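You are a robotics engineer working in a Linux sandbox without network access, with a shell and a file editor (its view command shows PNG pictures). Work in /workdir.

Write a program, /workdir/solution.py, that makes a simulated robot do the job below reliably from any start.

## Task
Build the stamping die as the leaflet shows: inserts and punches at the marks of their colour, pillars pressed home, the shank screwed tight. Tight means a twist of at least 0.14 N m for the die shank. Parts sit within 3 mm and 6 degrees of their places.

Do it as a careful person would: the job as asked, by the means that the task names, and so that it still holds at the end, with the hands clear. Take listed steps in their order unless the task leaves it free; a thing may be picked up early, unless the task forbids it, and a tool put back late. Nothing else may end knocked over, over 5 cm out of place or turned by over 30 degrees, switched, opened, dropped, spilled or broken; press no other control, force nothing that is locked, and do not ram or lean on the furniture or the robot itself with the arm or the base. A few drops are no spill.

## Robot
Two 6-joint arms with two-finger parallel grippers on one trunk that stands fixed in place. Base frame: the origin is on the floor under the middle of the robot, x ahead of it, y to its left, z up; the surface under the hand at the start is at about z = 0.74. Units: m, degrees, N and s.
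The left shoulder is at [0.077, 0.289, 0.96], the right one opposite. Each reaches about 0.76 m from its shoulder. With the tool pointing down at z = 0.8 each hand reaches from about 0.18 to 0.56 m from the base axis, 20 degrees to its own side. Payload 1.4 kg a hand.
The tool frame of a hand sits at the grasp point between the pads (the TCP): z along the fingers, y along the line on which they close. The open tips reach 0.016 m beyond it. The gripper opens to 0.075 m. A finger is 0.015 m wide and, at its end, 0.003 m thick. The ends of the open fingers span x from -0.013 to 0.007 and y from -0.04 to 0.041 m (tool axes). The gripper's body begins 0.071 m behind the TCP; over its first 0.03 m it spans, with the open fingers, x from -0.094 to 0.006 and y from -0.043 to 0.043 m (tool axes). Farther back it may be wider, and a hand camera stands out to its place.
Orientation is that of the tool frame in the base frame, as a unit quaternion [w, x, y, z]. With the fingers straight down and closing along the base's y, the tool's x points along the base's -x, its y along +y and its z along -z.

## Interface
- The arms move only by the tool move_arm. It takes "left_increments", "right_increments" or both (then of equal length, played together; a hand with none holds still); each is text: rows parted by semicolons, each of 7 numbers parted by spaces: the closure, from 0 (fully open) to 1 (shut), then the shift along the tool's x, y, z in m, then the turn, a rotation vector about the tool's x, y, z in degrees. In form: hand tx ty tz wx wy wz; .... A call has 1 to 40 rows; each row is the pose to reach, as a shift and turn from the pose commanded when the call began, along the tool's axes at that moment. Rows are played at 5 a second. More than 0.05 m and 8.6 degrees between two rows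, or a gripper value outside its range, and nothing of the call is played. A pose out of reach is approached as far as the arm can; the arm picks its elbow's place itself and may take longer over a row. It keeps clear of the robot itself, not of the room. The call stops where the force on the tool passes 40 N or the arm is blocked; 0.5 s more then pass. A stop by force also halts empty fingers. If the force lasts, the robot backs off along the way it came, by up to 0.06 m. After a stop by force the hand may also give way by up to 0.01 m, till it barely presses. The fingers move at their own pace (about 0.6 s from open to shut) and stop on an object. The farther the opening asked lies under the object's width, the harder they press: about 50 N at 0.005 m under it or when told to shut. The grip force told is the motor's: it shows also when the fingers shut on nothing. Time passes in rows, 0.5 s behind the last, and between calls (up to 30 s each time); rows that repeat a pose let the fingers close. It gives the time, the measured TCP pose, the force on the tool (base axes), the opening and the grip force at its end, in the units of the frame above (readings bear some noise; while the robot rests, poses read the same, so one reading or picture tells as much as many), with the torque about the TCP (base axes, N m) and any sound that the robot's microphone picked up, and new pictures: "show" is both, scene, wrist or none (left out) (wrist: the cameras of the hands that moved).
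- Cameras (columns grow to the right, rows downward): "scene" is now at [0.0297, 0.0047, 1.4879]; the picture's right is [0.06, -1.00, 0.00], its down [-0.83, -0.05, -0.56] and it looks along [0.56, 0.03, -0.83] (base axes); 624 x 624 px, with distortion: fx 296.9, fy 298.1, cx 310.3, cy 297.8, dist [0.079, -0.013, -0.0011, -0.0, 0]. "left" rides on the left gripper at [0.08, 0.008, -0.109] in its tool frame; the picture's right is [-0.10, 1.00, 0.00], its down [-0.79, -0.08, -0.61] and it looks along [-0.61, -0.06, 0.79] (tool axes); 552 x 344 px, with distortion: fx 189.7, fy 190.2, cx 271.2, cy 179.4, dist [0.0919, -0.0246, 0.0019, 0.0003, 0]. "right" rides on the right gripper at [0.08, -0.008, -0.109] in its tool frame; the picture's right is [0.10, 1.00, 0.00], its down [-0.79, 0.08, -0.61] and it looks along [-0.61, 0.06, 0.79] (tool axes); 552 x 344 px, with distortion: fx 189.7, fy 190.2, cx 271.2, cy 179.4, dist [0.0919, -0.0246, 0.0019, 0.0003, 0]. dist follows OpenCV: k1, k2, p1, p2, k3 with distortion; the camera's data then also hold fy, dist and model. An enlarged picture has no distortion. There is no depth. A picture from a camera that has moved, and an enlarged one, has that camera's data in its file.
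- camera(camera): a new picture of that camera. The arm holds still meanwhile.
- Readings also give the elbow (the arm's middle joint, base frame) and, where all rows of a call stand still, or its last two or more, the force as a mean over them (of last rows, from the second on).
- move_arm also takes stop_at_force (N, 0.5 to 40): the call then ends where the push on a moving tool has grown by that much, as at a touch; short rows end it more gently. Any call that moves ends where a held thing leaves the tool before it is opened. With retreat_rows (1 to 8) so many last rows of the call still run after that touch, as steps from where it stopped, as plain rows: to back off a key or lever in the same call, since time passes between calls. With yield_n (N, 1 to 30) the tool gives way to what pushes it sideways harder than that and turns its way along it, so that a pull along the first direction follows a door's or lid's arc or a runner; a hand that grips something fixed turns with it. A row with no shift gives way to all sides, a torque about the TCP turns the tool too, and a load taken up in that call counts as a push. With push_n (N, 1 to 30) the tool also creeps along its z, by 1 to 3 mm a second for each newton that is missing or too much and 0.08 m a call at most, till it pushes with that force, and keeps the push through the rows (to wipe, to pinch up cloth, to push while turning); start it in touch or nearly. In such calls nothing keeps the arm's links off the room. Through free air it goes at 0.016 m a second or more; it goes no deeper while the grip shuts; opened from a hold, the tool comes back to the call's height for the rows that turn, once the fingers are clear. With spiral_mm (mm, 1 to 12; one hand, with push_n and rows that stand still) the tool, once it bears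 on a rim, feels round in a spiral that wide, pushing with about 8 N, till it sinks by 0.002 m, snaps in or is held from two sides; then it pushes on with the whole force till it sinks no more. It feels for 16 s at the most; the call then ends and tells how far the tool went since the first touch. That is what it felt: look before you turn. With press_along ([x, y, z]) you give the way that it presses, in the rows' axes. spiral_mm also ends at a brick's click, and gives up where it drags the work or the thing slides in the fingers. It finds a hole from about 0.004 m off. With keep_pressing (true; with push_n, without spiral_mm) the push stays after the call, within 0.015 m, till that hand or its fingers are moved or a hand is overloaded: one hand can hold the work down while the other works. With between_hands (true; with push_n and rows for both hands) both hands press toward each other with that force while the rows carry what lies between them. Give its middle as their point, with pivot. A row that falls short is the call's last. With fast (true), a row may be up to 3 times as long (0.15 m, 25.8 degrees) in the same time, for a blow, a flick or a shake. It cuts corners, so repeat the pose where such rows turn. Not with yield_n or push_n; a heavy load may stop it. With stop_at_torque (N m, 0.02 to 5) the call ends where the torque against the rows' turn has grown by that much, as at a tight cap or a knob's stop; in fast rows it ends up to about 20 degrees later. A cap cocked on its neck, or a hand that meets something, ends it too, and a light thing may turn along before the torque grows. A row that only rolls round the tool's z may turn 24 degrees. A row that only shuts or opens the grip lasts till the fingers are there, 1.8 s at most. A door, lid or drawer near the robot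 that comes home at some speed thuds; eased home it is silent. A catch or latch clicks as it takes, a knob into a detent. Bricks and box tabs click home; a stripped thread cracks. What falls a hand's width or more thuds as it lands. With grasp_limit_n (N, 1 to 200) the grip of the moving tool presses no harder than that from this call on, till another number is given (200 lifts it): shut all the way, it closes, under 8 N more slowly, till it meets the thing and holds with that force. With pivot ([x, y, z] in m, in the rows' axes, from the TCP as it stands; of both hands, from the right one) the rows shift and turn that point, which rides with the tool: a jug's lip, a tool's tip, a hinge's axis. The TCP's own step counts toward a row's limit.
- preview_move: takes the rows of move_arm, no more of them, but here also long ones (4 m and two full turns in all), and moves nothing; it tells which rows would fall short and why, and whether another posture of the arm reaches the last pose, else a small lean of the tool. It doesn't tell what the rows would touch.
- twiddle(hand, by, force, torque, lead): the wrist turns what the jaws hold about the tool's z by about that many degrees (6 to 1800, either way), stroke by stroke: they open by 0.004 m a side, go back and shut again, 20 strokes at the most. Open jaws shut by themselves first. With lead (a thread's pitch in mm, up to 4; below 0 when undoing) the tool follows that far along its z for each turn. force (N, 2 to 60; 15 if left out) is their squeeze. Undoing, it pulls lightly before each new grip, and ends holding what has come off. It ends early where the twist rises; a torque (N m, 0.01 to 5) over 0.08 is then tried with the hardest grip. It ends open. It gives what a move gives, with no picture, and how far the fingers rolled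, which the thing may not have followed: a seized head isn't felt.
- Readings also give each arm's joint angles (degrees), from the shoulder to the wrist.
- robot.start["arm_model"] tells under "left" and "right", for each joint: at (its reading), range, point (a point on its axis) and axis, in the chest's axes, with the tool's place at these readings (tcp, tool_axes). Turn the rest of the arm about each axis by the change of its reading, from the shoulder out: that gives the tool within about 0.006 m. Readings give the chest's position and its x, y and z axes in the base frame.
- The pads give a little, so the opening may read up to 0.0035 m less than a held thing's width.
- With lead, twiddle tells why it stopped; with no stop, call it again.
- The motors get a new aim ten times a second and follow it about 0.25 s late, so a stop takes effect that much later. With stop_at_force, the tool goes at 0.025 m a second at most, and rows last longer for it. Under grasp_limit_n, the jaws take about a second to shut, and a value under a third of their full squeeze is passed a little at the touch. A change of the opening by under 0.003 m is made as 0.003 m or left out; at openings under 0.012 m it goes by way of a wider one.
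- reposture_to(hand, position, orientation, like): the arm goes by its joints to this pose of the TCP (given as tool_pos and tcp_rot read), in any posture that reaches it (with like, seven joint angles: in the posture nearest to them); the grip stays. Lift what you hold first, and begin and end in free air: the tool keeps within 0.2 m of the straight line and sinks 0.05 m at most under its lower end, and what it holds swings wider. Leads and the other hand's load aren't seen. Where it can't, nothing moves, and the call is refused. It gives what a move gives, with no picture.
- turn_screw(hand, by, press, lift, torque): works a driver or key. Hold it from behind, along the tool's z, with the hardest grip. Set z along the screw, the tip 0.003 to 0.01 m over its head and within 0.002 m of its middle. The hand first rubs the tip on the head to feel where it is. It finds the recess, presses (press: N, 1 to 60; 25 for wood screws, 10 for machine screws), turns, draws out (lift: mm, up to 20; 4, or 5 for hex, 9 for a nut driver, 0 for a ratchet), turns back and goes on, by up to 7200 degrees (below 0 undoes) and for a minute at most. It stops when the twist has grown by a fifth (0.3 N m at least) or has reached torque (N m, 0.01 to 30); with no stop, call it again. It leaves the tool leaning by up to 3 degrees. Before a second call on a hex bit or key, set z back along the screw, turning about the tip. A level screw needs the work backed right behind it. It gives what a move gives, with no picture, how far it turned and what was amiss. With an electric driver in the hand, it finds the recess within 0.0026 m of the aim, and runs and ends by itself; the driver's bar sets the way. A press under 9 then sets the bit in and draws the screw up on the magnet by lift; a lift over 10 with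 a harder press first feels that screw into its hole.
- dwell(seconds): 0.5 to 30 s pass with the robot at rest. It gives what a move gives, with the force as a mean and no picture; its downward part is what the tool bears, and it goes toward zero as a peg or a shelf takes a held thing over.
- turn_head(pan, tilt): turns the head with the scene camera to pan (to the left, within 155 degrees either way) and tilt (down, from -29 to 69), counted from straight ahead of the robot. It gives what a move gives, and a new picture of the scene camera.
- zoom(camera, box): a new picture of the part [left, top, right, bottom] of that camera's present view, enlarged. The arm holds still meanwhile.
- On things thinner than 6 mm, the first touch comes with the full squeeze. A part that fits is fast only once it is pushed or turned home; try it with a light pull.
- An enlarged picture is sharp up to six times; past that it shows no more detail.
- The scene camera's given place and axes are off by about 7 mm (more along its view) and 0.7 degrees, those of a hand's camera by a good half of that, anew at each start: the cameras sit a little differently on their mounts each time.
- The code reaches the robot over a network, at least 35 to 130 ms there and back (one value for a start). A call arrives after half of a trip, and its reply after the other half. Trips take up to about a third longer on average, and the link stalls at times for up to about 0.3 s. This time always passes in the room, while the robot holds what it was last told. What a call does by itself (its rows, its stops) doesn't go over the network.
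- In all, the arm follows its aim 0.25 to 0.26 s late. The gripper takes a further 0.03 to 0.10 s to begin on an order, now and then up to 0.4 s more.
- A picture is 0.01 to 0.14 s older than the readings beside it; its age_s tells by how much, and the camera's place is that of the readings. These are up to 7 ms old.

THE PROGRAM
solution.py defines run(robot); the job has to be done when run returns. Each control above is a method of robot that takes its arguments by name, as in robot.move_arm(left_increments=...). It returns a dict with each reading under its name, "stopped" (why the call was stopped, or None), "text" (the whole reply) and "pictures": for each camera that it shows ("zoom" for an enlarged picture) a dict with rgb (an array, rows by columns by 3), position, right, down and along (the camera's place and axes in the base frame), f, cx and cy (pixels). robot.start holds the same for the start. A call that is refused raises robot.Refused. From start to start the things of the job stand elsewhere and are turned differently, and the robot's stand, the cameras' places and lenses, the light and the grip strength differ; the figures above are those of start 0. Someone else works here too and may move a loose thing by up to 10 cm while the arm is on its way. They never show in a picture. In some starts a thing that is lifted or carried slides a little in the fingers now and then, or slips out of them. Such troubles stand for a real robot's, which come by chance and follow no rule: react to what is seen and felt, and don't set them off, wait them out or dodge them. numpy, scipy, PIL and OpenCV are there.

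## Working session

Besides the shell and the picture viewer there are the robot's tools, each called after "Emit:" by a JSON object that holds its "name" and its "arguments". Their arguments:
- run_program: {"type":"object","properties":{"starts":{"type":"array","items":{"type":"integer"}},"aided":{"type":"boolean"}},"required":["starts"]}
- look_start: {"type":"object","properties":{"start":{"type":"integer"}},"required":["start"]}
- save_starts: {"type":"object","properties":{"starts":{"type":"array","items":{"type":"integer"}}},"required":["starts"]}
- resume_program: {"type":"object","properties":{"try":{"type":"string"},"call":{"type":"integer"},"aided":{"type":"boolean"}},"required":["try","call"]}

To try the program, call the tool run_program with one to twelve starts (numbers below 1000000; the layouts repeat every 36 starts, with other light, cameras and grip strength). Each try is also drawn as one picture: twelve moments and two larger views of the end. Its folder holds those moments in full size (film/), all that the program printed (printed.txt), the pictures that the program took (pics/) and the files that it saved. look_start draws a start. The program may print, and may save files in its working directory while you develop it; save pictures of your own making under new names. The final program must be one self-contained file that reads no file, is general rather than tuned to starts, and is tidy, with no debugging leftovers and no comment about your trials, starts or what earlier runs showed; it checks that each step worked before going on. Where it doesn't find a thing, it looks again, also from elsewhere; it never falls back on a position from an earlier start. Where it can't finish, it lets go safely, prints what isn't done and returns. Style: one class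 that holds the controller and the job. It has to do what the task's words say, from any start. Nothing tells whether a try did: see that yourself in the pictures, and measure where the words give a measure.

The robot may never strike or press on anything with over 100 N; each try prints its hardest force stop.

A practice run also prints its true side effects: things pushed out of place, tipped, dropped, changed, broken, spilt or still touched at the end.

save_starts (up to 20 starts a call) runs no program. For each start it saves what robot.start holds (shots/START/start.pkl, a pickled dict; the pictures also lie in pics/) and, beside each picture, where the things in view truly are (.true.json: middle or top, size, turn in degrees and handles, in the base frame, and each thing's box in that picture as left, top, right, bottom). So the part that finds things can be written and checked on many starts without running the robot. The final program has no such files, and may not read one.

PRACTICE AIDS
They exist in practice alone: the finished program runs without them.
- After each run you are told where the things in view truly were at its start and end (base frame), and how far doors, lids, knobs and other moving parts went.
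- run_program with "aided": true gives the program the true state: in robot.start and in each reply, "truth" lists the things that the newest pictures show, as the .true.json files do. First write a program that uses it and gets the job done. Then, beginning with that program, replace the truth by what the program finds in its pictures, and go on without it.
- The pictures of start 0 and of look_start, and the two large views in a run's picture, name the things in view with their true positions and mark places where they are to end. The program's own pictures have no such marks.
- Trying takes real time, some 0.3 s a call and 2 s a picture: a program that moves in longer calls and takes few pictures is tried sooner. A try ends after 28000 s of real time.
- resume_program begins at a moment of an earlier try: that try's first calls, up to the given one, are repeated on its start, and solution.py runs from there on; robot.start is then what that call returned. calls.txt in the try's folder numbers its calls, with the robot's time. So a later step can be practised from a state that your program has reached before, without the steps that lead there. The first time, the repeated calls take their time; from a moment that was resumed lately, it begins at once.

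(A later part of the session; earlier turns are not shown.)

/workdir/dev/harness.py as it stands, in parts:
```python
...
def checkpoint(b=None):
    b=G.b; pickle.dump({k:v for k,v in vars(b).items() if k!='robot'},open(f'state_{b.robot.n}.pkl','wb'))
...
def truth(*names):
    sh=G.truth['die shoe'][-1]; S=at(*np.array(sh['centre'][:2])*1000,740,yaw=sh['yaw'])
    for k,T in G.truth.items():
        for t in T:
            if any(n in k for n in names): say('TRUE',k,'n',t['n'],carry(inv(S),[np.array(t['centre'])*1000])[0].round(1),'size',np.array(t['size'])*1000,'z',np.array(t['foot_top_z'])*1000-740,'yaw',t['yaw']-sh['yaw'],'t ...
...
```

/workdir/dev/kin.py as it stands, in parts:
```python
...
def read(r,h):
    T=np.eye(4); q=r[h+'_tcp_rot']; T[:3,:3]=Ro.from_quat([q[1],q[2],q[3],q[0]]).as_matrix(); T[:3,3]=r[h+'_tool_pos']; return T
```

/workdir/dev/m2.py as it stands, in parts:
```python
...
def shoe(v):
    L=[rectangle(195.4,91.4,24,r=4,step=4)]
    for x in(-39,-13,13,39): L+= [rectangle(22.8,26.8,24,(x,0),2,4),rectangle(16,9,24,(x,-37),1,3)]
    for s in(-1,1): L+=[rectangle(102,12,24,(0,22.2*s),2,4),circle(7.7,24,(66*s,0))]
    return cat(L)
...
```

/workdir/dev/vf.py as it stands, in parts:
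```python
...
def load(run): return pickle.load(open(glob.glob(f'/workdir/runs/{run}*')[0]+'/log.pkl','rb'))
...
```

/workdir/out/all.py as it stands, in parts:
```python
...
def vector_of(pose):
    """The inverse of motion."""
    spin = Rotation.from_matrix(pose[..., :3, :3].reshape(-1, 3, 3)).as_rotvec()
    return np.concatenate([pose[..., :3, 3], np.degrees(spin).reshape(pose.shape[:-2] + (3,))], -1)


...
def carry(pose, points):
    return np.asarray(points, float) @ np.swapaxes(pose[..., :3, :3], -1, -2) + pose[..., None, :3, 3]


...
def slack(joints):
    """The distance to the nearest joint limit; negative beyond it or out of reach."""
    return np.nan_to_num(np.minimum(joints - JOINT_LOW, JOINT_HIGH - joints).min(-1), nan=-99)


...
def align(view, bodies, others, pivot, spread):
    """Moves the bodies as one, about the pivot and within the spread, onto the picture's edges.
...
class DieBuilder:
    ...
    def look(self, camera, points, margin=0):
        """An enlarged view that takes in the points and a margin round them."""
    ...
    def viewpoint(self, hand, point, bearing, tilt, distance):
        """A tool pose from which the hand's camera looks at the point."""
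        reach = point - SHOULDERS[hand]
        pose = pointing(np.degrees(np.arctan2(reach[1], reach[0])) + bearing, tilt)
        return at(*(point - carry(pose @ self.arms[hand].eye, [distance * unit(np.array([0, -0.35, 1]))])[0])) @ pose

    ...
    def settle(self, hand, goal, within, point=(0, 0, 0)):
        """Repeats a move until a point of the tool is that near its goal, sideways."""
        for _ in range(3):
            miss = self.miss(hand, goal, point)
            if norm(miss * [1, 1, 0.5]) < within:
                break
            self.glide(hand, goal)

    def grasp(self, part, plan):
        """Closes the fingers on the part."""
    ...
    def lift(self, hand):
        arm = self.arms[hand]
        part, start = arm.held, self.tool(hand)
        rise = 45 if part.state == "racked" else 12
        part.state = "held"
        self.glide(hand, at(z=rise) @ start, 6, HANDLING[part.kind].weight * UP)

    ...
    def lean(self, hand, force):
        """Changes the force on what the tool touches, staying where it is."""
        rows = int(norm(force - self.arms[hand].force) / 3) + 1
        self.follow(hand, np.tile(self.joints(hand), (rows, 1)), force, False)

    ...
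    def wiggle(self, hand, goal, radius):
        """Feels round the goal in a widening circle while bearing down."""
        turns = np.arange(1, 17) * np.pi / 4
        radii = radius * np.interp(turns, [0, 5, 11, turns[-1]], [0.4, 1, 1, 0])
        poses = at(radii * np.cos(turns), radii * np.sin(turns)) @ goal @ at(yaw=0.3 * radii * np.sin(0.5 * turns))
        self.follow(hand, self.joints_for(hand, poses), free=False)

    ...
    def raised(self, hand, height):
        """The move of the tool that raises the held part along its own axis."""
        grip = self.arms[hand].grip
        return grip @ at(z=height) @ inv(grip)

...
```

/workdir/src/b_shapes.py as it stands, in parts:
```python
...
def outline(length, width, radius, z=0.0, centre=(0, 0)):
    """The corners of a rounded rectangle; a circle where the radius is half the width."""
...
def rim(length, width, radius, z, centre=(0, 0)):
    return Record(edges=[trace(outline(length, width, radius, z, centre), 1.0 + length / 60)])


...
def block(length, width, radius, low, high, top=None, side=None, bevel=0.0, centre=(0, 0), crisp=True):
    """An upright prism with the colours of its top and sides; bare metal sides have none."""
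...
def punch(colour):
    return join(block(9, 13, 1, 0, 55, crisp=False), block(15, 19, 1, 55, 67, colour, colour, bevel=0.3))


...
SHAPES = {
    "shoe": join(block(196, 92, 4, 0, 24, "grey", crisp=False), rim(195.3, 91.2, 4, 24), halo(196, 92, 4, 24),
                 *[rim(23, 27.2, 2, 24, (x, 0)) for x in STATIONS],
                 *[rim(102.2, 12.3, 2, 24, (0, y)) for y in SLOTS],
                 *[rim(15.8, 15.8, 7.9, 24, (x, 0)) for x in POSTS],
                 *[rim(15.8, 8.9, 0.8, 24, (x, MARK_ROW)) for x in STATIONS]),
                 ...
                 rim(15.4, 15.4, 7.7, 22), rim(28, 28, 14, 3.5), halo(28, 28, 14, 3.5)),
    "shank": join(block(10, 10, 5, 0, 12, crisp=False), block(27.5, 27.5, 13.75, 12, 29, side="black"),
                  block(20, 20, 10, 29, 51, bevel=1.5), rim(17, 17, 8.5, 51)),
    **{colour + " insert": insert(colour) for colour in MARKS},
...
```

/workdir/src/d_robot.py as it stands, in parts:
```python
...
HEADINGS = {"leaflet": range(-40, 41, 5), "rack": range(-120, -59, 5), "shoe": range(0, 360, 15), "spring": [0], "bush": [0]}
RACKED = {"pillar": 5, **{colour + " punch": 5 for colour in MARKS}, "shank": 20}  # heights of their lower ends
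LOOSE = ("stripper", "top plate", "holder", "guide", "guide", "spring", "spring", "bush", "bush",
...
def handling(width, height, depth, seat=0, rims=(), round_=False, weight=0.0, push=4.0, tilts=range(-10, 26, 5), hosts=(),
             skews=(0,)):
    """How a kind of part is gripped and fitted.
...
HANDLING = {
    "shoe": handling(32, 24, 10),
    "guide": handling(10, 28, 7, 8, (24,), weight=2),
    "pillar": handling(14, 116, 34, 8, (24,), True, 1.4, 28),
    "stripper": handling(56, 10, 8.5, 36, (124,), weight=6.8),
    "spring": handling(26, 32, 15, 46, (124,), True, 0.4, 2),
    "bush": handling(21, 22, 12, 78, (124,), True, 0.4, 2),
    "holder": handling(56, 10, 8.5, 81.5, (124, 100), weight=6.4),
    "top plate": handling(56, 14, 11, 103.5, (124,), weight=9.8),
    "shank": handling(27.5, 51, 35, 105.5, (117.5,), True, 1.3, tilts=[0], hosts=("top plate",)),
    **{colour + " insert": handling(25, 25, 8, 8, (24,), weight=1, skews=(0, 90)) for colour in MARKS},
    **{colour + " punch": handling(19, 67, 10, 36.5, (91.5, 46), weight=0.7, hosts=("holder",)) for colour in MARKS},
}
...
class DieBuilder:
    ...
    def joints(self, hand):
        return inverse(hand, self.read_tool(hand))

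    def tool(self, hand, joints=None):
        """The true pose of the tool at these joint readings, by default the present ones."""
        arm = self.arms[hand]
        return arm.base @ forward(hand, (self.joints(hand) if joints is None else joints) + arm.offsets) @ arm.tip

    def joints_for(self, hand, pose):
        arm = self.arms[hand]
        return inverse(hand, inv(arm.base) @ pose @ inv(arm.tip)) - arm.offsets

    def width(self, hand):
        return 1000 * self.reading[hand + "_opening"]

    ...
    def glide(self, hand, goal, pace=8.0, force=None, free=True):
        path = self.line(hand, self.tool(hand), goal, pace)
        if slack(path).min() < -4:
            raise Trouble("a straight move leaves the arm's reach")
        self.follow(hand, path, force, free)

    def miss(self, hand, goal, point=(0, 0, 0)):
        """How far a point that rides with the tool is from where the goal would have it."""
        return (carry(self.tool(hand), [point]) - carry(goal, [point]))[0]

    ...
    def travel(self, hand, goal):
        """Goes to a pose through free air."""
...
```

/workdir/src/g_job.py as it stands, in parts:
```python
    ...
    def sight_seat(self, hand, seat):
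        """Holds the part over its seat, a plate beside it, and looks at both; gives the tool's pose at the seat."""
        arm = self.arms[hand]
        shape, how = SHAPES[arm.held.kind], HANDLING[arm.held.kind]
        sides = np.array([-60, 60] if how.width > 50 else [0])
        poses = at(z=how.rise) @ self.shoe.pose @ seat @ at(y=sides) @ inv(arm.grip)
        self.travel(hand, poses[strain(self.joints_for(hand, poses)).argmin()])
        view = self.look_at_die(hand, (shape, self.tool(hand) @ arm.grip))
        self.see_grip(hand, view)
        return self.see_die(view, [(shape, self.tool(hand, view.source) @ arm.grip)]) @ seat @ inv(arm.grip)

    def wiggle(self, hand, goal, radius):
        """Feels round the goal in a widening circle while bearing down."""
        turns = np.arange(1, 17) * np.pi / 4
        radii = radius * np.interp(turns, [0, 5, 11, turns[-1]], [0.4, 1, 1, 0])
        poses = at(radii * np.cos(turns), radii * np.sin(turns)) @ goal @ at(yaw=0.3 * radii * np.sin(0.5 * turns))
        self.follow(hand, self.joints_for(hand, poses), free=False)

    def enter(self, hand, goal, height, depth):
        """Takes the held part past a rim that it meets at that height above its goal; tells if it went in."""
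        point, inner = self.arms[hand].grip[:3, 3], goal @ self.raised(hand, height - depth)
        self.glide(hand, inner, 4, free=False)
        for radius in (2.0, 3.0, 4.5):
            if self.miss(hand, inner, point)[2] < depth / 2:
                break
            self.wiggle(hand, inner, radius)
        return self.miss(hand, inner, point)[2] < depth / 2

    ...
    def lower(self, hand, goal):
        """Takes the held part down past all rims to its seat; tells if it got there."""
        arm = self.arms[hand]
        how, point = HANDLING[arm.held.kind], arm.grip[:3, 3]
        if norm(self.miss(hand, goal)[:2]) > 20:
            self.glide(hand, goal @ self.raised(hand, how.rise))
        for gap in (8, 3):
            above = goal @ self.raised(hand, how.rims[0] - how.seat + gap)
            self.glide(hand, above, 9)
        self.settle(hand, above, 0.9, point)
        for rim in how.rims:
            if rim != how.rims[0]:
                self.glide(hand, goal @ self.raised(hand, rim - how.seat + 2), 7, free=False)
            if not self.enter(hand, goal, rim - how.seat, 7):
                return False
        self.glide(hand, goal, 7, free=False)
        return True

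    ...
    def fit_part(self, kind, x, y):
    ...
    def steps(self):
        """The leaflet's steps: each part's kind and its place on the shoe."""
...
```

View /workdir/out/m.png

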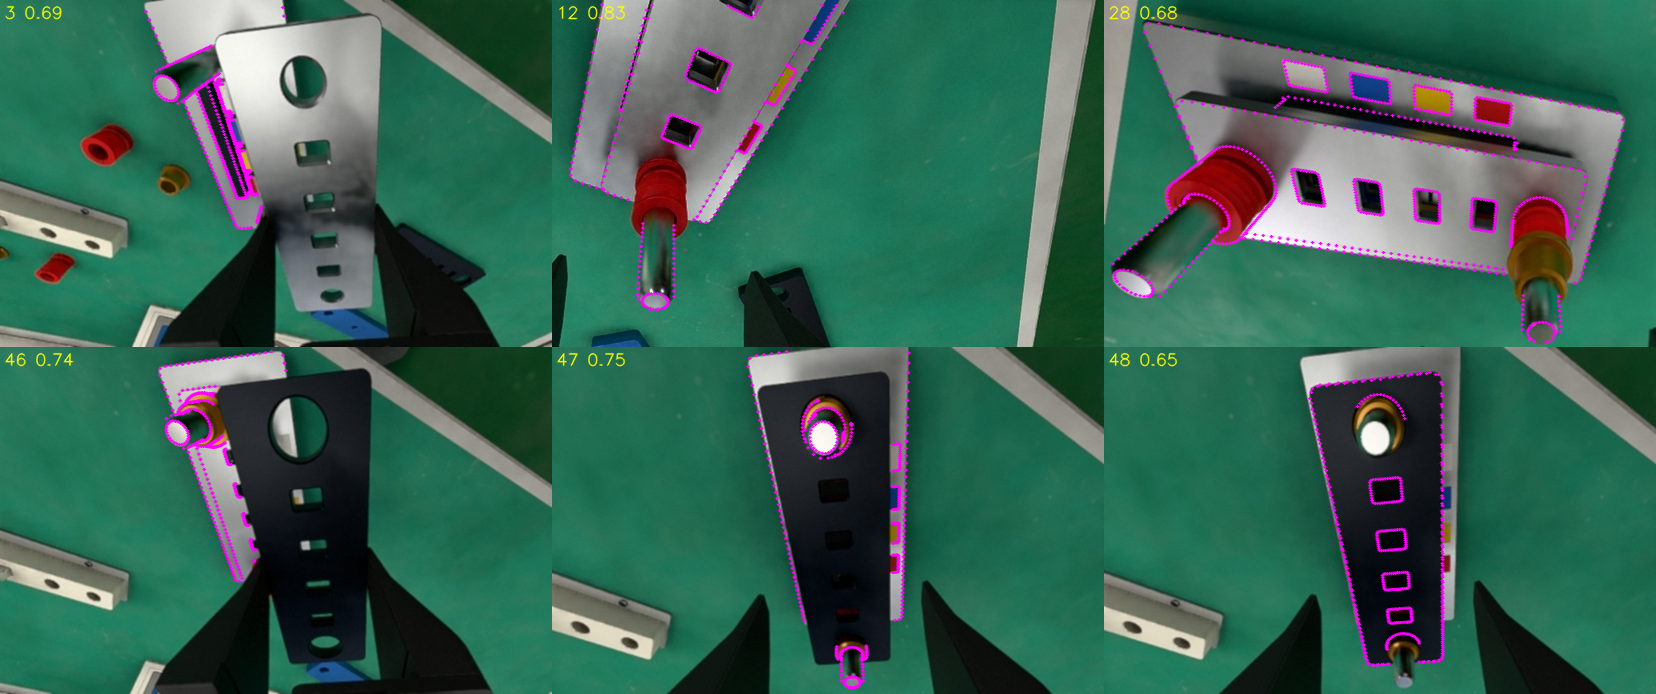

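```bash
cd /workdir; sed -i 's/np.array(\[-60, 60\]/np.array([-72, 72]/' src/g_job.py; sed -i 's/handling(56, 10, 8.5, 81.5/handling(56, 10, 8.5, 82/; s/(91.5, 46)/(92, 46)/' src/d_robot.py; cat > dev/cfg.py <<'E'
STATE='021_start0/state_425.pkl'
def main(b):
    for s in b.steps()[14:19]:
        b.fit_part(*s); checkpoint(); truth('punch' if s[0]=='top plate' else 'zzz','top','shank','plate' if s[0]=='red punch' else 'zzz')
E
```

```text
(no output)
```

Emit:
{"name": "resume_program", "arguments": {"try": "021_start0", "call": 425, "aided": true}}

```text
start 0: the program ran to its end; ended at 1050 s after 126 calls; force stops 0; side effects: none; picture: runs/022_start0/film.png
truly, at the start (base frame, m): die shoe middle [0.366, 0.093, 0.752], turned -148.0 degrees; strip guide middle [0.702, 0.436, 0.754], turned 39.0 degrees; die spring middle [0.634, -0.172, 0.756], turned -119.0 degrees; bronze bush middle [0.427, -0.047, 0.751], turned 161.0 degrees; strip guide middle [0.591, 0.126, 0.754], turned 46.0 degrees; die spring middle [0.408, -0.101, 0.756], turned 20.0 degrees; bronze bush middle [0.653, -0.251, 0.751], turned -141.0 degrees; pilot insert middle [0.343, -0.253, 0.752], turned 129.0 degrees; pilot punch middle [0.54, -0.282, 0.778], turned -90.0 degrees; slot insert middle [0.582, -0.015, 0.752], turned 54.0 degrees; slot punch middle [0.54, -0.199, 0.779], turned -90.0 degrees; form insert middle [0.407, -0.179, 0.752], turned 7.0 degrees; form punch middle [0.54, -0.324, 0.778], turned -90.0 degrees; parting insert middle [0.352, -0.135, 0.752], turned -119.0 degrees; parting punch middle [0.54, -0.24, 0.778], turned -90.0 degrees; stripper plate middle [0.302, 0.34, 0.745], turned -85.0 degrees
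truly, at the end (base frame, m): die shoe middle [0.343, 0.017, 0.752], turned -148.0 degrees; strip guide middle [0.331, 0.036, 0.762], turned 32.0 degrees; bronze bush middle [0.287, -0.019, 0.829], turned -174.0 degrees; slot punch middle [0.354, 0.023, 0.81], turned -147.0 degrees; stripper plate middle [0.344, 0.017, 0.781], turned -148.0 degrees; punch plate middle [0.343, 0.017, 0.827], turned -148.0 degrees; top plate middle [0.343, 0.017, 0.851], turned 32.0 degrees; guide pillar middle [0.399, 0.052, 0.806], turned -109.0 degrees; guide pillar middle [0.287, -0.018, 0.806], turned -58.0 degrees; die shank middle [0.54, -0.366, 0.787], turned -90.0 degrees
[451 t875 f5] TRUE stripper plate n 451 [-0.8  0.5 41. ] size [166.  56.  10.] z [36. 46.] yaw 0.0 tilt 0 {}
[551 t1050 f27] TRUE pilot punch n 551 [-39.1  -0.3  70. ] size [15. 19. 67.] z [ 37. 104.] yaw 0.0 tilt 0 {}
[551 t1050 f27] TRUE slot punch n 551 [-12.5   0.7  70. ] size [15. 19. 67.] z [ 37. 104.] yaw 1.0 tilt 0 {}
[551 t1050 f27] TRUE form punch n 551 [13.   0.1 70. ] size [15. 19. 67.] z [ 37. 104.] yaw 181.0 tilt 0 {}
[551 t1050 f27] TRUE parting punch n 551 [39.1  0.3 70. ] size [15. 19. 67.] z [ 37. 104.] yaw 1.0 tilt 0 {}
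[551 t1050 f27] real 136 cpu 5
```

```bash
cd /workdir; dev/tt 022 | cut -c1-140 | grep -v "enter True\|grasp \|lean"; cd dev; python3 vf.py 022 0 1 2 16 17 23 26 25
```

```text
[425 t826 f0] plan red punch right cost 0.51 tilt 10 open 37
[431 t847 f1] find_closely red punch [-2.2 -1.5 -1.1 -0.1 0. -0.3] [(0.96)]
[438 t860 f2] see_grip [-1.9 -0.3 0. 0. 0. -0. ] s0.87
[438 t860 f3] see_die [ 2.5 -0.6 0.1 0.6 -0. -0.3] s0.80
[442 t865 f3] glide [ 0.1 0.5 -0.5] C 158.2
[443 t867 f3] glide [0.2 2.8 0.8] C 122.6
[444 t868 f3] glide [ 1.8 1.1 -0.9] C 111.8
[445 t869 f3] glide [2.2 0.5 0.9] C 111.1
[451 t875 f4] see_die [-0.9 0.6 0.2 0.4 -0.1 -0.2] s0.74
[451 t875 f5] inspect red punch 1.3 [ 0.2 -0.1 1.3 0.1 0.1 -0.1] s0.94
[451 t875 f5] plan yellow punch right cost 0.41 tilt 15 open 37
[454 t882 f6] find_closely yellow punch [ 0.5 -0.9 -1.1 0. -0. -0.5] [(0.96)]
[461 t895 f7] see_grip [-3.1 -0.1 0.5 0. 0.4 -0. ] s0.88
[461 t895 f8] see_die [-0.1 -1.6 -0.4 0.3 -0.1 0.1] s0.82
[464 t899 f8] glide [-0.7 1.1 0.5] C 157.3
[465 t901 f8] glide [-1.5 1.2 -0.5] C 119.3
[466 t903 f8] glide [0.4 0.2 0.7] C 111.5
[467 t904 f8] glide [ 0.7 -0.2 0.7] C 109.0
[473 t910 f9] see_die [-0.5 -0.1 0.9 0.1 -0.1 -0. ] s0.73
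[473 t910 f10] inspect yellow punch -0.56 [ 0.2 0.2 -0.6 -0.1 0.1 -0.1] s0.89
[473 t910 f10] plan blue punch right cost 0.33 tilt 5 open 37
[476 t918 f11] find_closely blue punch [ 0.9 -1.8 -0.7 -0.1 -0.1 -0.4] [(0.97)]
[485 t936 f12] see_grip [ 1.9 -0.6 0.1 -0. -0. -0. ] s0.85
[485 t936 f13] see_die [ 1.7 -0.6 0.5 0.1 -0.3 0.2] s0.79
[489 t940 f13] glide [0.2 0.2 0.4] C 157.6
[490 t942 f13] glide [1.3 0.1 1.1] C 121.3
[491 t944 f13] glide [0.5 0.8 0.1] C 111.3
[492 t945 f13] glide [0.8 1.6 1. ] C 109.7
[498 t951 f14] see_die [-1. 1.4 -0.2 0.4 -0.4 -0.1] s0.75
[498 t951 f15] inspect blue punch 1.56 [-0. 0.1 1.6 -0.1 -0. 0. ] s0.96
[498 t951 f15] plan grey punch right cost 0.37 tilt 10 open 37
[500 t957 f16] find_closely grey punch [-0.5 -1.5 -1.6 -0.1 0. -0.3] [(0.76)]
[507 t970 f17] see_grip [-3.5 -0. 0.1 0. 0.1 -0. ] s0.85
[507 t970 f18] see_die [-0.1 -0.9 -0.6 0.4 -0.5 0.1] s0.79
[513 t977 f18] glide [ 0.4 -0.2 0.6] C 158.9
[514 t979 f18] glide [0.2 1.2 0.1] C 121.4
[515 t980 f18] glide [0.6 1.1 0.8] C 113.1
[516 t981 f18] glide [1.2 1.8 1.7] C 111.5
[522 t987 f19] see_die [-0.5 -0.7 0.2 0.5 -0.4 0. ] s0.76
[522 t987 f20] inspect grey punch 1.06 [ 0.1 -0.1 1.1 0.2 0.1 -0.1] s0.96
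[522 t987 f20] plan top plate left cost 1.22 tilt 10 open 74
[527 t1008 f23] find_closely top plate [ 0.5 1.3 1. -0. -0.1 -0.4] [(0.8), (0.8), (0.8)]
[535 t1024 f24] see_grip [ 1.5 0.4 0.3 0. 0.6 -0.2] s0.85
[535 t1024 f25] see_die [ 1.3 -0.9 0.5 -0.3 -0.5 -0. ] s0.69
[542 t1034 f25] glide [-1.1 -1.5 4.9] C 141.1
[543 t1038 f25] wiggle 2.0 [-1.8 -0.4 5.6]
[544 t1042 f25] wiggle 3.0 [0.6 0.3 3. ]
[545 t1043 f25] glide [-0.6 -1.1 3.8] C 126.5
[551 t1050 f26] see_die [-1.2 1. 1.6 0. -0.2 -0. ] s0.73
[551 t1050 f27] inspect top plate -0.56 [-0.1 -0.6 -0.6 0. -0. -0.1] s0.84
state_451.pkl state_473.pkl state_498.pkl state_522.pkl state_551.pkl 
```

View /workdir/out/m.png

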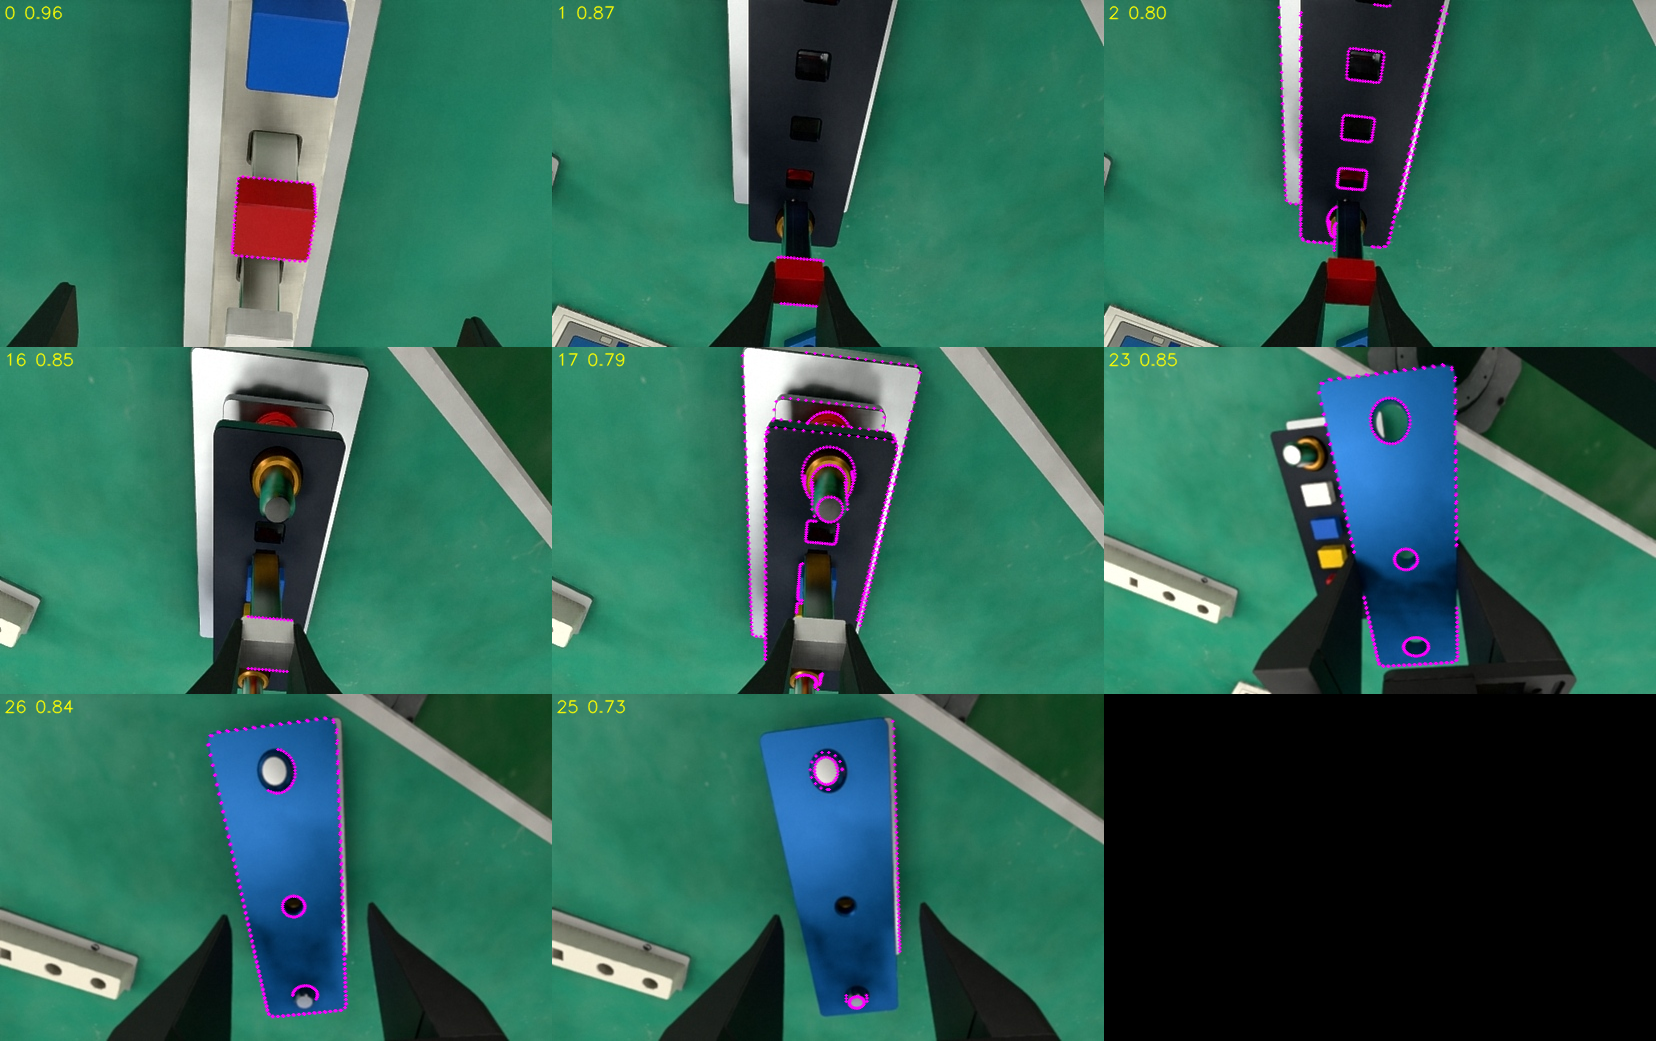

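```bash
cd /workdir; python3 - <<'E'
def sub(f,a,b,n=1):
    s=open(f).read(); assert s.count(a)>=1,(f,a); open(f,'w').write(s.replace(a,b) if n==0 else s.replace(a,b,n))
d='src/d_robot.py'
sub(d,'handling(19, 67, 10, 36.5','handling(19, 67, 10, 37')
sub(d,'handling(56, 14, 11, 103.5','handling(56, 14, 11, 104')
sub(d,'105.5, (117.5,)','106, (118,)')
sub('src/b_shapes.py','colour, colour, bevel=0.3))','colour, colour, bevel=0.3),\n                rim(14.6, 18.6, 1, 67))')
g='src/g_job.py'
sub(g,'''        poses = at(radii * np.cos(turns), radii * np.sin(turns)) @ goal''','''        poses = at(radii * np.cos(turns), radii * np.sin(turns), 4 * radii / radius) @ goal''')
sub(g,'''    def enter(self, hand, goal, height, depth):''','''    def enter(self, hand, goal, height):''')
sub(g,'''        point, inner = self''','''        depth = min(height, 11)
        point, inner = self''')
sub(g,'< depth / 2','< depth - 4',0)
sub(g,'rim - how.seat, 7)','rim - how.seat)')
E
cat > dev/cfg.py <<'E'
STATE='022_start0/state_551.pkl'
def main(b):
    part=[p for p in b.parts if p.kind=='shank'][0]; how=HANDLING['shank']; seat=at(0,0,how.seat)
    plan=b.plan(part,b.shoe.pose@seat,how.rise,how.tilts); hand=plan.hand
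    b.grasp(part,plan); b.lift(hand); part.seat=seat@plan.turn
    goal=b.sight_seat(hand,part.seat); checkpoint()
    P=b.tool(hand)@b.arms[hand].grip
    v=b.look('scene',carry(P,outline(60,60,0,20)),10); align(v,[(SHAPES['shank'],P)],v.own,P,(3,3,3,.5,.5,.5))
    part.pose,part.state=P,'loose'
    for be in (0,30,-30):
      pose=b.viewpoint('left',P[:3,3]+[0,0,10],be,60,230)
      if slack(b.joints_for('left',pose))>3:
        b.travel('left',pose); v=b.look('left',carry(P,outline(60,60,0,20)),10); align(v,[(SHAPES['shank'],P)],v.own,P,(3,3,3,.5,.5,.5)); break
E
```

```text
(no output)
```

Emit:
{"name": "resume_program", "arguments": {"try": "022_start0", "call": 551, "aided": true}}

```text
start 0: the program ran to its end; ended at 1098 s after 17 calls; force stops 0; side effects: pd shank is still touched; picture: runs/023_start0/film.png
truly, at the start (base frame, m): die shoe middle [0.366, 0.093, 0.752], turned -148.0 degrees; strip guide middle [0.702, 0.436, 0.754], turned 39.0 degrees; die spring middle [0.634, -0.172, 0.756], turned -119.0 degrees; bronze bush middle [0.427, -0.047, 0.751], turned 161.0 degrees; strip guide middle [0.591, 0.126, 0.754], turned 46.0 degrees; die spring middle [0.408, -0.101, 0.756], turned 20.0 degrees; bronze bush middle [0.653, -0.251, 0.751], turned -141.0 degrees; pilot insert middle [0.343, -0.253, 0.752], turned 129.0 degrees; pilot punch middle [0.54, -0.282, 0.778], turned -90.0 degrees; slot insert middle [0.582, -0.015, 0.752], turned 54.0 degrees; slot punch middle [0.54, -0.199, 0.779], turned -90.0 degrees; form insert middle [0.407, -0.179, 0.752], turned 7.0 degrees; form punch middle [0.54, -0.324, 0.778], turned -90.0 degrees; parting insert middle [0.352, -0.135, 0.752], turned -119.0 degrees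; parting punch middle [0.54, -0.24, 0.778], turned -90.0 degrees; stripper plate middle [0.302, 0.34, 0.745], turned -85.0 degrees
truly, at the end (base frame, m): die shoe middle [0.343, 0.017, 0.752], turned -148.0 degrees; bronze bush middle [0.399, 0.052, 0.829], turned 159.0 degrees; strip guide middle [0.331, 0.036, 0.762], turned 32.0 degrees; die spring middle [0.399, 0.052, 0.802], turned 38.0 degrees; bronze bush middle [0.287, -0.019, 0.829], turned -174.0 degrees; pilot insert middle [0.376, 0.038, 0.76], turned -148.0 degrees; slot punch middle [0.354, 0.023, 0.81], turned -147.0 degrees; parting punch middle [0.31, -0.004, 0.81], turned -147.0 degrees; stripper plate middle [0.344, 0.017, 0.781], turned -148.0 degrees; punch plate middle [0.343, 0.017, 0.827], turned -148.0 degrees; top plate middle [0.343, 0.017, 0.851], turned 32.0 degrees; guide pillar middle [0.399, 0.052, 0.806], turned -109.0 degrees; guide pillar middle [0.287, -0.018, 0.806], turned -58.0 degrees; die shank middle [0.315, -0.003, 0.902], turned 145.0 degrees
[568 t1098 f5] real 21 cpu 1
```

```bash
cd /workdir; dev/tt 023 | cut -c1-140; cd dev; python3 vf.py 023 0 1 2 4 4r 3r
```

```text
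[551 t1050 f0] plan shank right cost 0.48 tilt 0 open 45.5
[556 t1068 f1] find_closely shank [-1.1 -1.2 -0.3 -0. -0.3 -0. ] [(0.84)]
[560 t1074 f1] grasp shank w 26.9
[564 t1086 f2] see_grip [-2.3 -0.7 0.9 -0.1 0.3 -0. ] s0.65
[564 t1086 f3] see_die [-1. -0.5 0.1 0.1 -0.2 -0.2] s0.84
state_564.pkl state_568.pkl 
```

View /workdir/out/m.png

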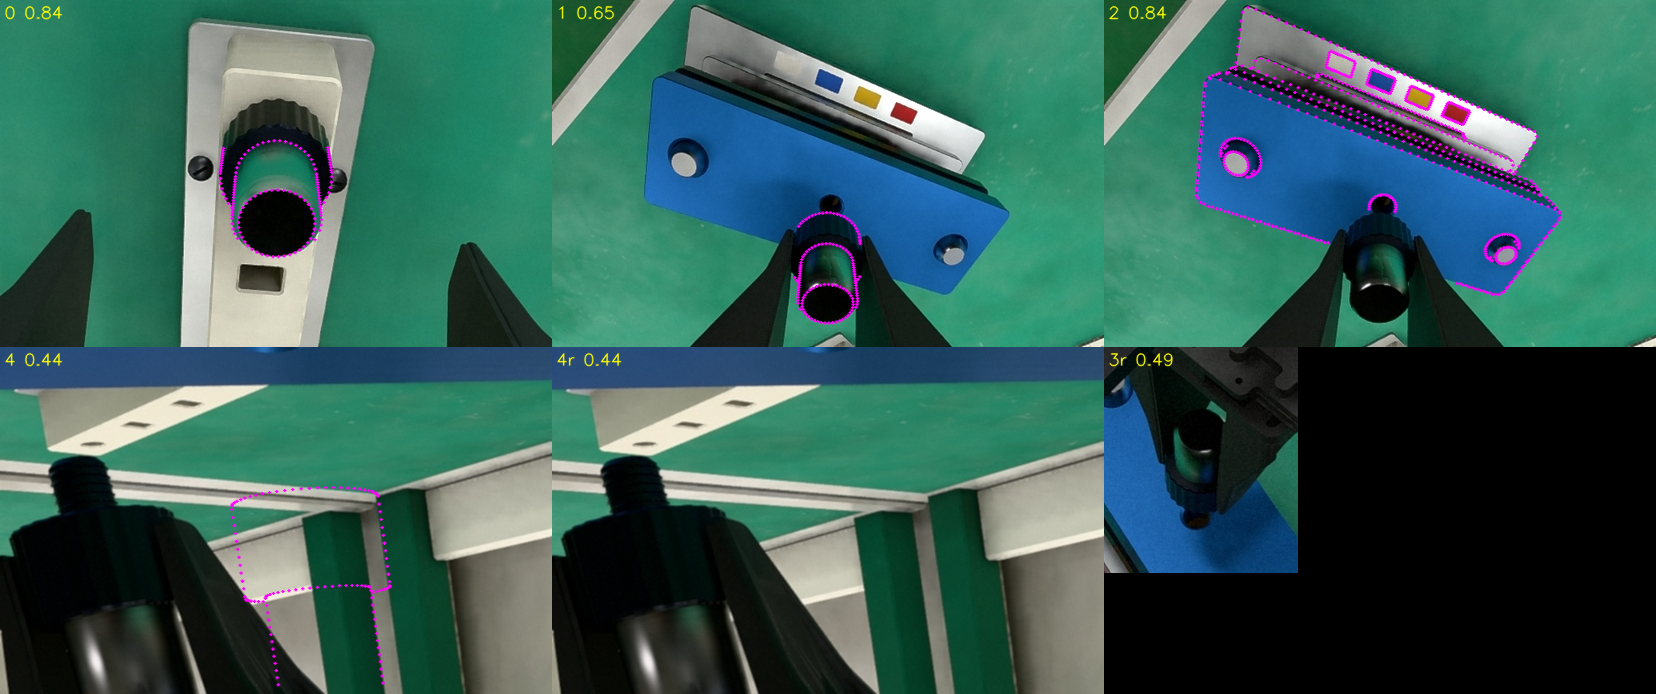

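```bash
cd /workdir; python3 - <<'E'
def sub(f,a,b,n=1):
    s=open(f).read(); assert s.count(a)>=1,(f,a); open(f,'w').write(s.replace(a,b) if n==0 else s.replace(a,b,n))
d='src/d_robot.py'
sub(d,'handling(27.5, 51, 35, 106,','handling(27.5, 48, 34, 109,')
sub(d,'"shank": 20','"shank": 23')
sub('src/b_shapes.py','''block(10, 10, 5, 0, 12, crisp=False), block(27.5, 27.5, 13.75, 12, 29, side="black"),
                  block(20, 20, 10, 29, 51, bevel=1.5), rim(17, 17, 8.5, 51))''','''block(10, 10, 5, 0, 9, crisp=False), block(27.5, 27.5, 13.75, 9, 26, side="black"),
                  block(20, 20, 10, 26, 48, bevel=1.5), rim(17, 17, 8.5, 48))''')
E
cat > dev/cfg.py <<'E'
STATE='023_start0/state_564.pkl'
def main(b):
    hand='right'; arm=b.arms[hand]; part=arm.held; arm.grip=arm.grip@at(z=3); part.seat=at(z=3)@part.seat
    goal=b.sight_seat(hand,part.seat)
    for gap in (8,3):
        above=goal@b.raised(hand,9+gap); b.glide(hand,above,9)
    b.settle(hand,above,.9,arm.grip[:3,3])
    b.glide(hand,goal,3,free=False); say('down',b.miss(hand,goal),b.reading[hand+'_contact_force'])
    b.wiggle(hand,goal,2); say('wig',b.miss(hand,goal),b.reading[hand+'_contact_force'])
    b.lean(hand,np.zeros(3)); checkpoint(); say('rest',b.miss(hand,goal),b.joints(hand))
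    for by in (180,720,1800,720):
        r=b.reading=b.robot.twiddle(hand=hand,by=by,force=20,torque=0.25,lead=1.5)
        say(by,b.miss(hand,goal),vector_of(inv(goal)@b.tool(hand)),b.width(hand),r['stopped'],{k:v for k,v in r.items() if not k.startswith(('left','right','chest','head','text','truth','time'))},r[hand+'_contact_force'],r[hand+'_torque'])
        v=b.look(hand,carry(b.shoe.pose,outline(60,60,0,135)),15); P=b.shoe.pose@part.seat; align(v,[(SHAPES['shank'],P)],v.own,P,(3,3,3,.5,.5,.5))
E
```

```text
(no output)
```

Emit:
{"name": "resume_program", "arguments": {"try": "023_start0", "call": 564, "aided": true}}

```text
start 0: the program ran to its end; ended at 1282 s after 17 calls; force stops 0; side effects: none; picture: runs/024_start0/film.png
truly, at the start (base frame, m): die shoe middle [0.366, 0.093, 0.752], turned -148.0 degrees; strip guide middle [0.702, 0.436, 0.754], turned 39.0 degrees; die spring middle [0.634, -0.172, 0.756], turned -119.0 degrees; bronze bush middle [0.427, -0.047, 0.751], turned 161.0 degrees; strip guide middle [0.591, 0.126, 0.754], turned 46.0 degrees; die spring middle [0.408, -0.101, 0.756], turned 20.0 degrees; bronze bush middle [0.653, -0.251, 0.751], turned -141.0 degrees; pilot insert middle [0.343, -0.253, 0.752], turned 129.0 degrees; pilot punch middle [0.54, -0.282, 0.778], turned -90.0 degrees; slot insert middle [0.582, -0.015, 0.752], turned 54.0 degrees; slot punch middle [0.54, -0.199, 0.779], turned -90.0 degrees; form insert middle [0.407, -0.179, 0.752], turned 7.0 degrees; form punch middle [0.54, -0.324, 0.778], turned -90.0 degrees; parting insert middle [0.352, -0.135, 0.752], turned -119.0 degrees; parting punch middle [0.54, -0.24, 0.778], turned -90.0 degrees; stripper plate middle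 [0.302, 0.34, 0.745], turned -85.0 degrees
truly, at the end (base frame, m): die shoe middle [0.343, 0.017, 0.752], turned -148.0 degrees; strip guide middle [0.355, -0.002, 0.762], turned 32.0 degrees; bronze bush middle [0.287, -0.018, 0.829], turned -174.0 degrees; slot punch middle [0.354, 0.024, 0.81], turned -148.0 degrees; stripper plate middle [0.344, 0.017, 0.781], turned -148.0 degrees; punch plate middle [0.343, 0.017, 0.827], turned -148.0 degrees; top plate middle [0.343, 0.017, 0.851], turned 33.0 degrees; guide pillar middle [0.399, 0.052, 0.806], turned -109.0 degrees; guide pillar middle [0.287, -0.018, 0.806], turned -58.0 degrees; die shank middle [0.343, 0.017, 0.871], turned 137.0 degrees
[571 t1093 f2] down [ 1.56 -1.1   1.93] [-2.1, -2.4, -0.4]
[572 t1097 f2] wig [-0.44  0.5   2.69] [2.8, 0.5, -0.3]
[573 t1098 f2] rest [-0.33  0.3   2.59] [43.25 36.81 77.73 64.9   0.36 84.11]
[574 t1121 f2] 180 [ 0.97 -0.35 -0.43] [-0.94  0.41  0.43 -0.14 -1.07 -0.58] 42.5 None {'stopped': None, 'fingers rolled': 180.0, 'strokes': 3, 'pictures': {}} [0.6, 0.1, 0.7] [-0.03, 0.01, 0.0]
[576 t1181 f3] 720 [ 8.91  3.41 -3.27] [-4.17  8.6   3.23 -2.83  0.31  9.57] 74.9 None {'stopped': None, 'fingers rolled': 311.0, 'strokes': 3, 'pictures': {}} [1.0, 1.6, 1.5] [-0.04, 0.04, 0.04]
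[578 t1252 f4] 1800 [ 1.74 -1.18 -3.13] [-2.06  0.35  3.13 -0.2  -1.16  6.83] 63.8 None {'stopped': None, 'fingers rolled': 601.0, 'strokes': 6, 'pictures': {}} [0.2, -0.4, 0.8] [-0.01, -0.04, 0.03]
[580 t1282 f5] 720 [ 1.57 -1.98 -2.84] [  -2.49   -0.35    2.86    1.46   -2.25 -161.47] 62.9 the twist at the wrist rose to the torque asked for {'stopped': 'the twist at the wrist rose to the torque asked for', 'fingers rolled': 7.0, 'strokes': 2, 'pictures': {}} [-0.2, -0.5, -0.4] [0.01, 0.02, -0.01]
[581 t1282 f6] real 233 cpu 1
```

```bash
cd /workdir; grep TEXT runs/024_start0/trace.txt; cd dev; python3 vf.py 024 l 0 9; python3 vf.py 024 2 3 4 5 ; python3 - <<'E'
from vf import *
L=load('024')['log']
for d in L:
    if d['call']=='twiddle': print(d['right_joint angles']); 
print([d for d in L if d['call']=='twiddle'][1]['text'][-900:])
E
```

```text
[574 t1098 f2] TEXT twiddle fingers rolled: 180.0 | strokes: 3
[576 t1121 f3] TEXT twiddle fingers rolled: 311.0 | strokes: 3
[578 t1181 f4] TEXT twiddle fingers rolled: 601.0 | strokes: 6
[580 t1252 f5] TEXT twiddle fingers rolled: 7.0 | strokes: 2 | stopped: the twist at the wrist rose to the torque asked for
0 call 566 right see_grip shank 1 0.66 [-0.13  0.03  0.11 -0.03  0.   -0.01]
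1 call 566 right see_die shoe 20 0.83 [ 0.45 -1.32 -0.15  0.23 -0.19  0.27]
2 call 575 right main shank 1 0.68 [-1.12 -0.5   1.92  0.4  -0.03 -0.01]
3 call 577 right main shank 1 0.74 [-1.72  0.04 -0.    0.15 -0.04  0.01]
4 call 579 right main shank 1 0.76 [-1.27 -0.6  -1.74  0.16  0.08 -0.  ]
5 call 581 right main shank 1 0.68 [-1.26 -0.4  -1.23 -0.09  0.2  -0.  ]
[43.4, 37.4, 0.0, 77.3, 64.9, 91.2, 83.7]
[42.5, 35.2, 0.0, 82.0, 59.9, 89.8, 93.0]
[43.2, 36.3, 0.0, 79.7, 63.7, 91.2, 90.8]
[54.7, 40.1, 0.0, 73.5, 65.2, 91.0, -66.0]
time_s: 1181.3
left_tool_pos: [0.1236, 0.5891, 0.9987]
left_tcp_rot: [-0.019, -0.428, 0.904, 0.012]
left_contact_force: [0.6, 1.0, 0.2]
left_mean force: [-0.02, 0.03, -0.14]
left_torque: [0.03, -0.01, 0.03]
left_opening: 0.0749
left_gripper_force: 0.0
left_joint angles: [-72.9, 14.6, 0.0, 84.2, 81.7, 92.6, -22.2]
left_elbow: [0.085, 0.3829, 1.2161]
right_tool_pos: [0.3484, 0.0247, 0.8777]
right_tcp_rot: [0.008, 0.426, 0.905, 0.024]
right_contact_force: [1.0, 1.6, 1.5]
right_mean force: [1.18, 1.1, 1.94]
right_torque: [-0.04, 0.04, 0.04]
right_opening: 0.0749
right_gripper_force: 0.0
right_joint angles: [42.5, 35.2, 0.0, 82.0, 59.9, 89.8, 93.0]
right_elbow: [0.1871, -0.1839, 1.1759]
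chest position: [0.0, -0.0001, 0.96]
chest axes: [[1.0, 0.0, 0.0], [0.0, 1.0, 0.0], [0.0, 0.0, 1.0]]
head pan, tilt: [0.1, 55.0]
fingers rolled: 311.0
strokes: 3
```

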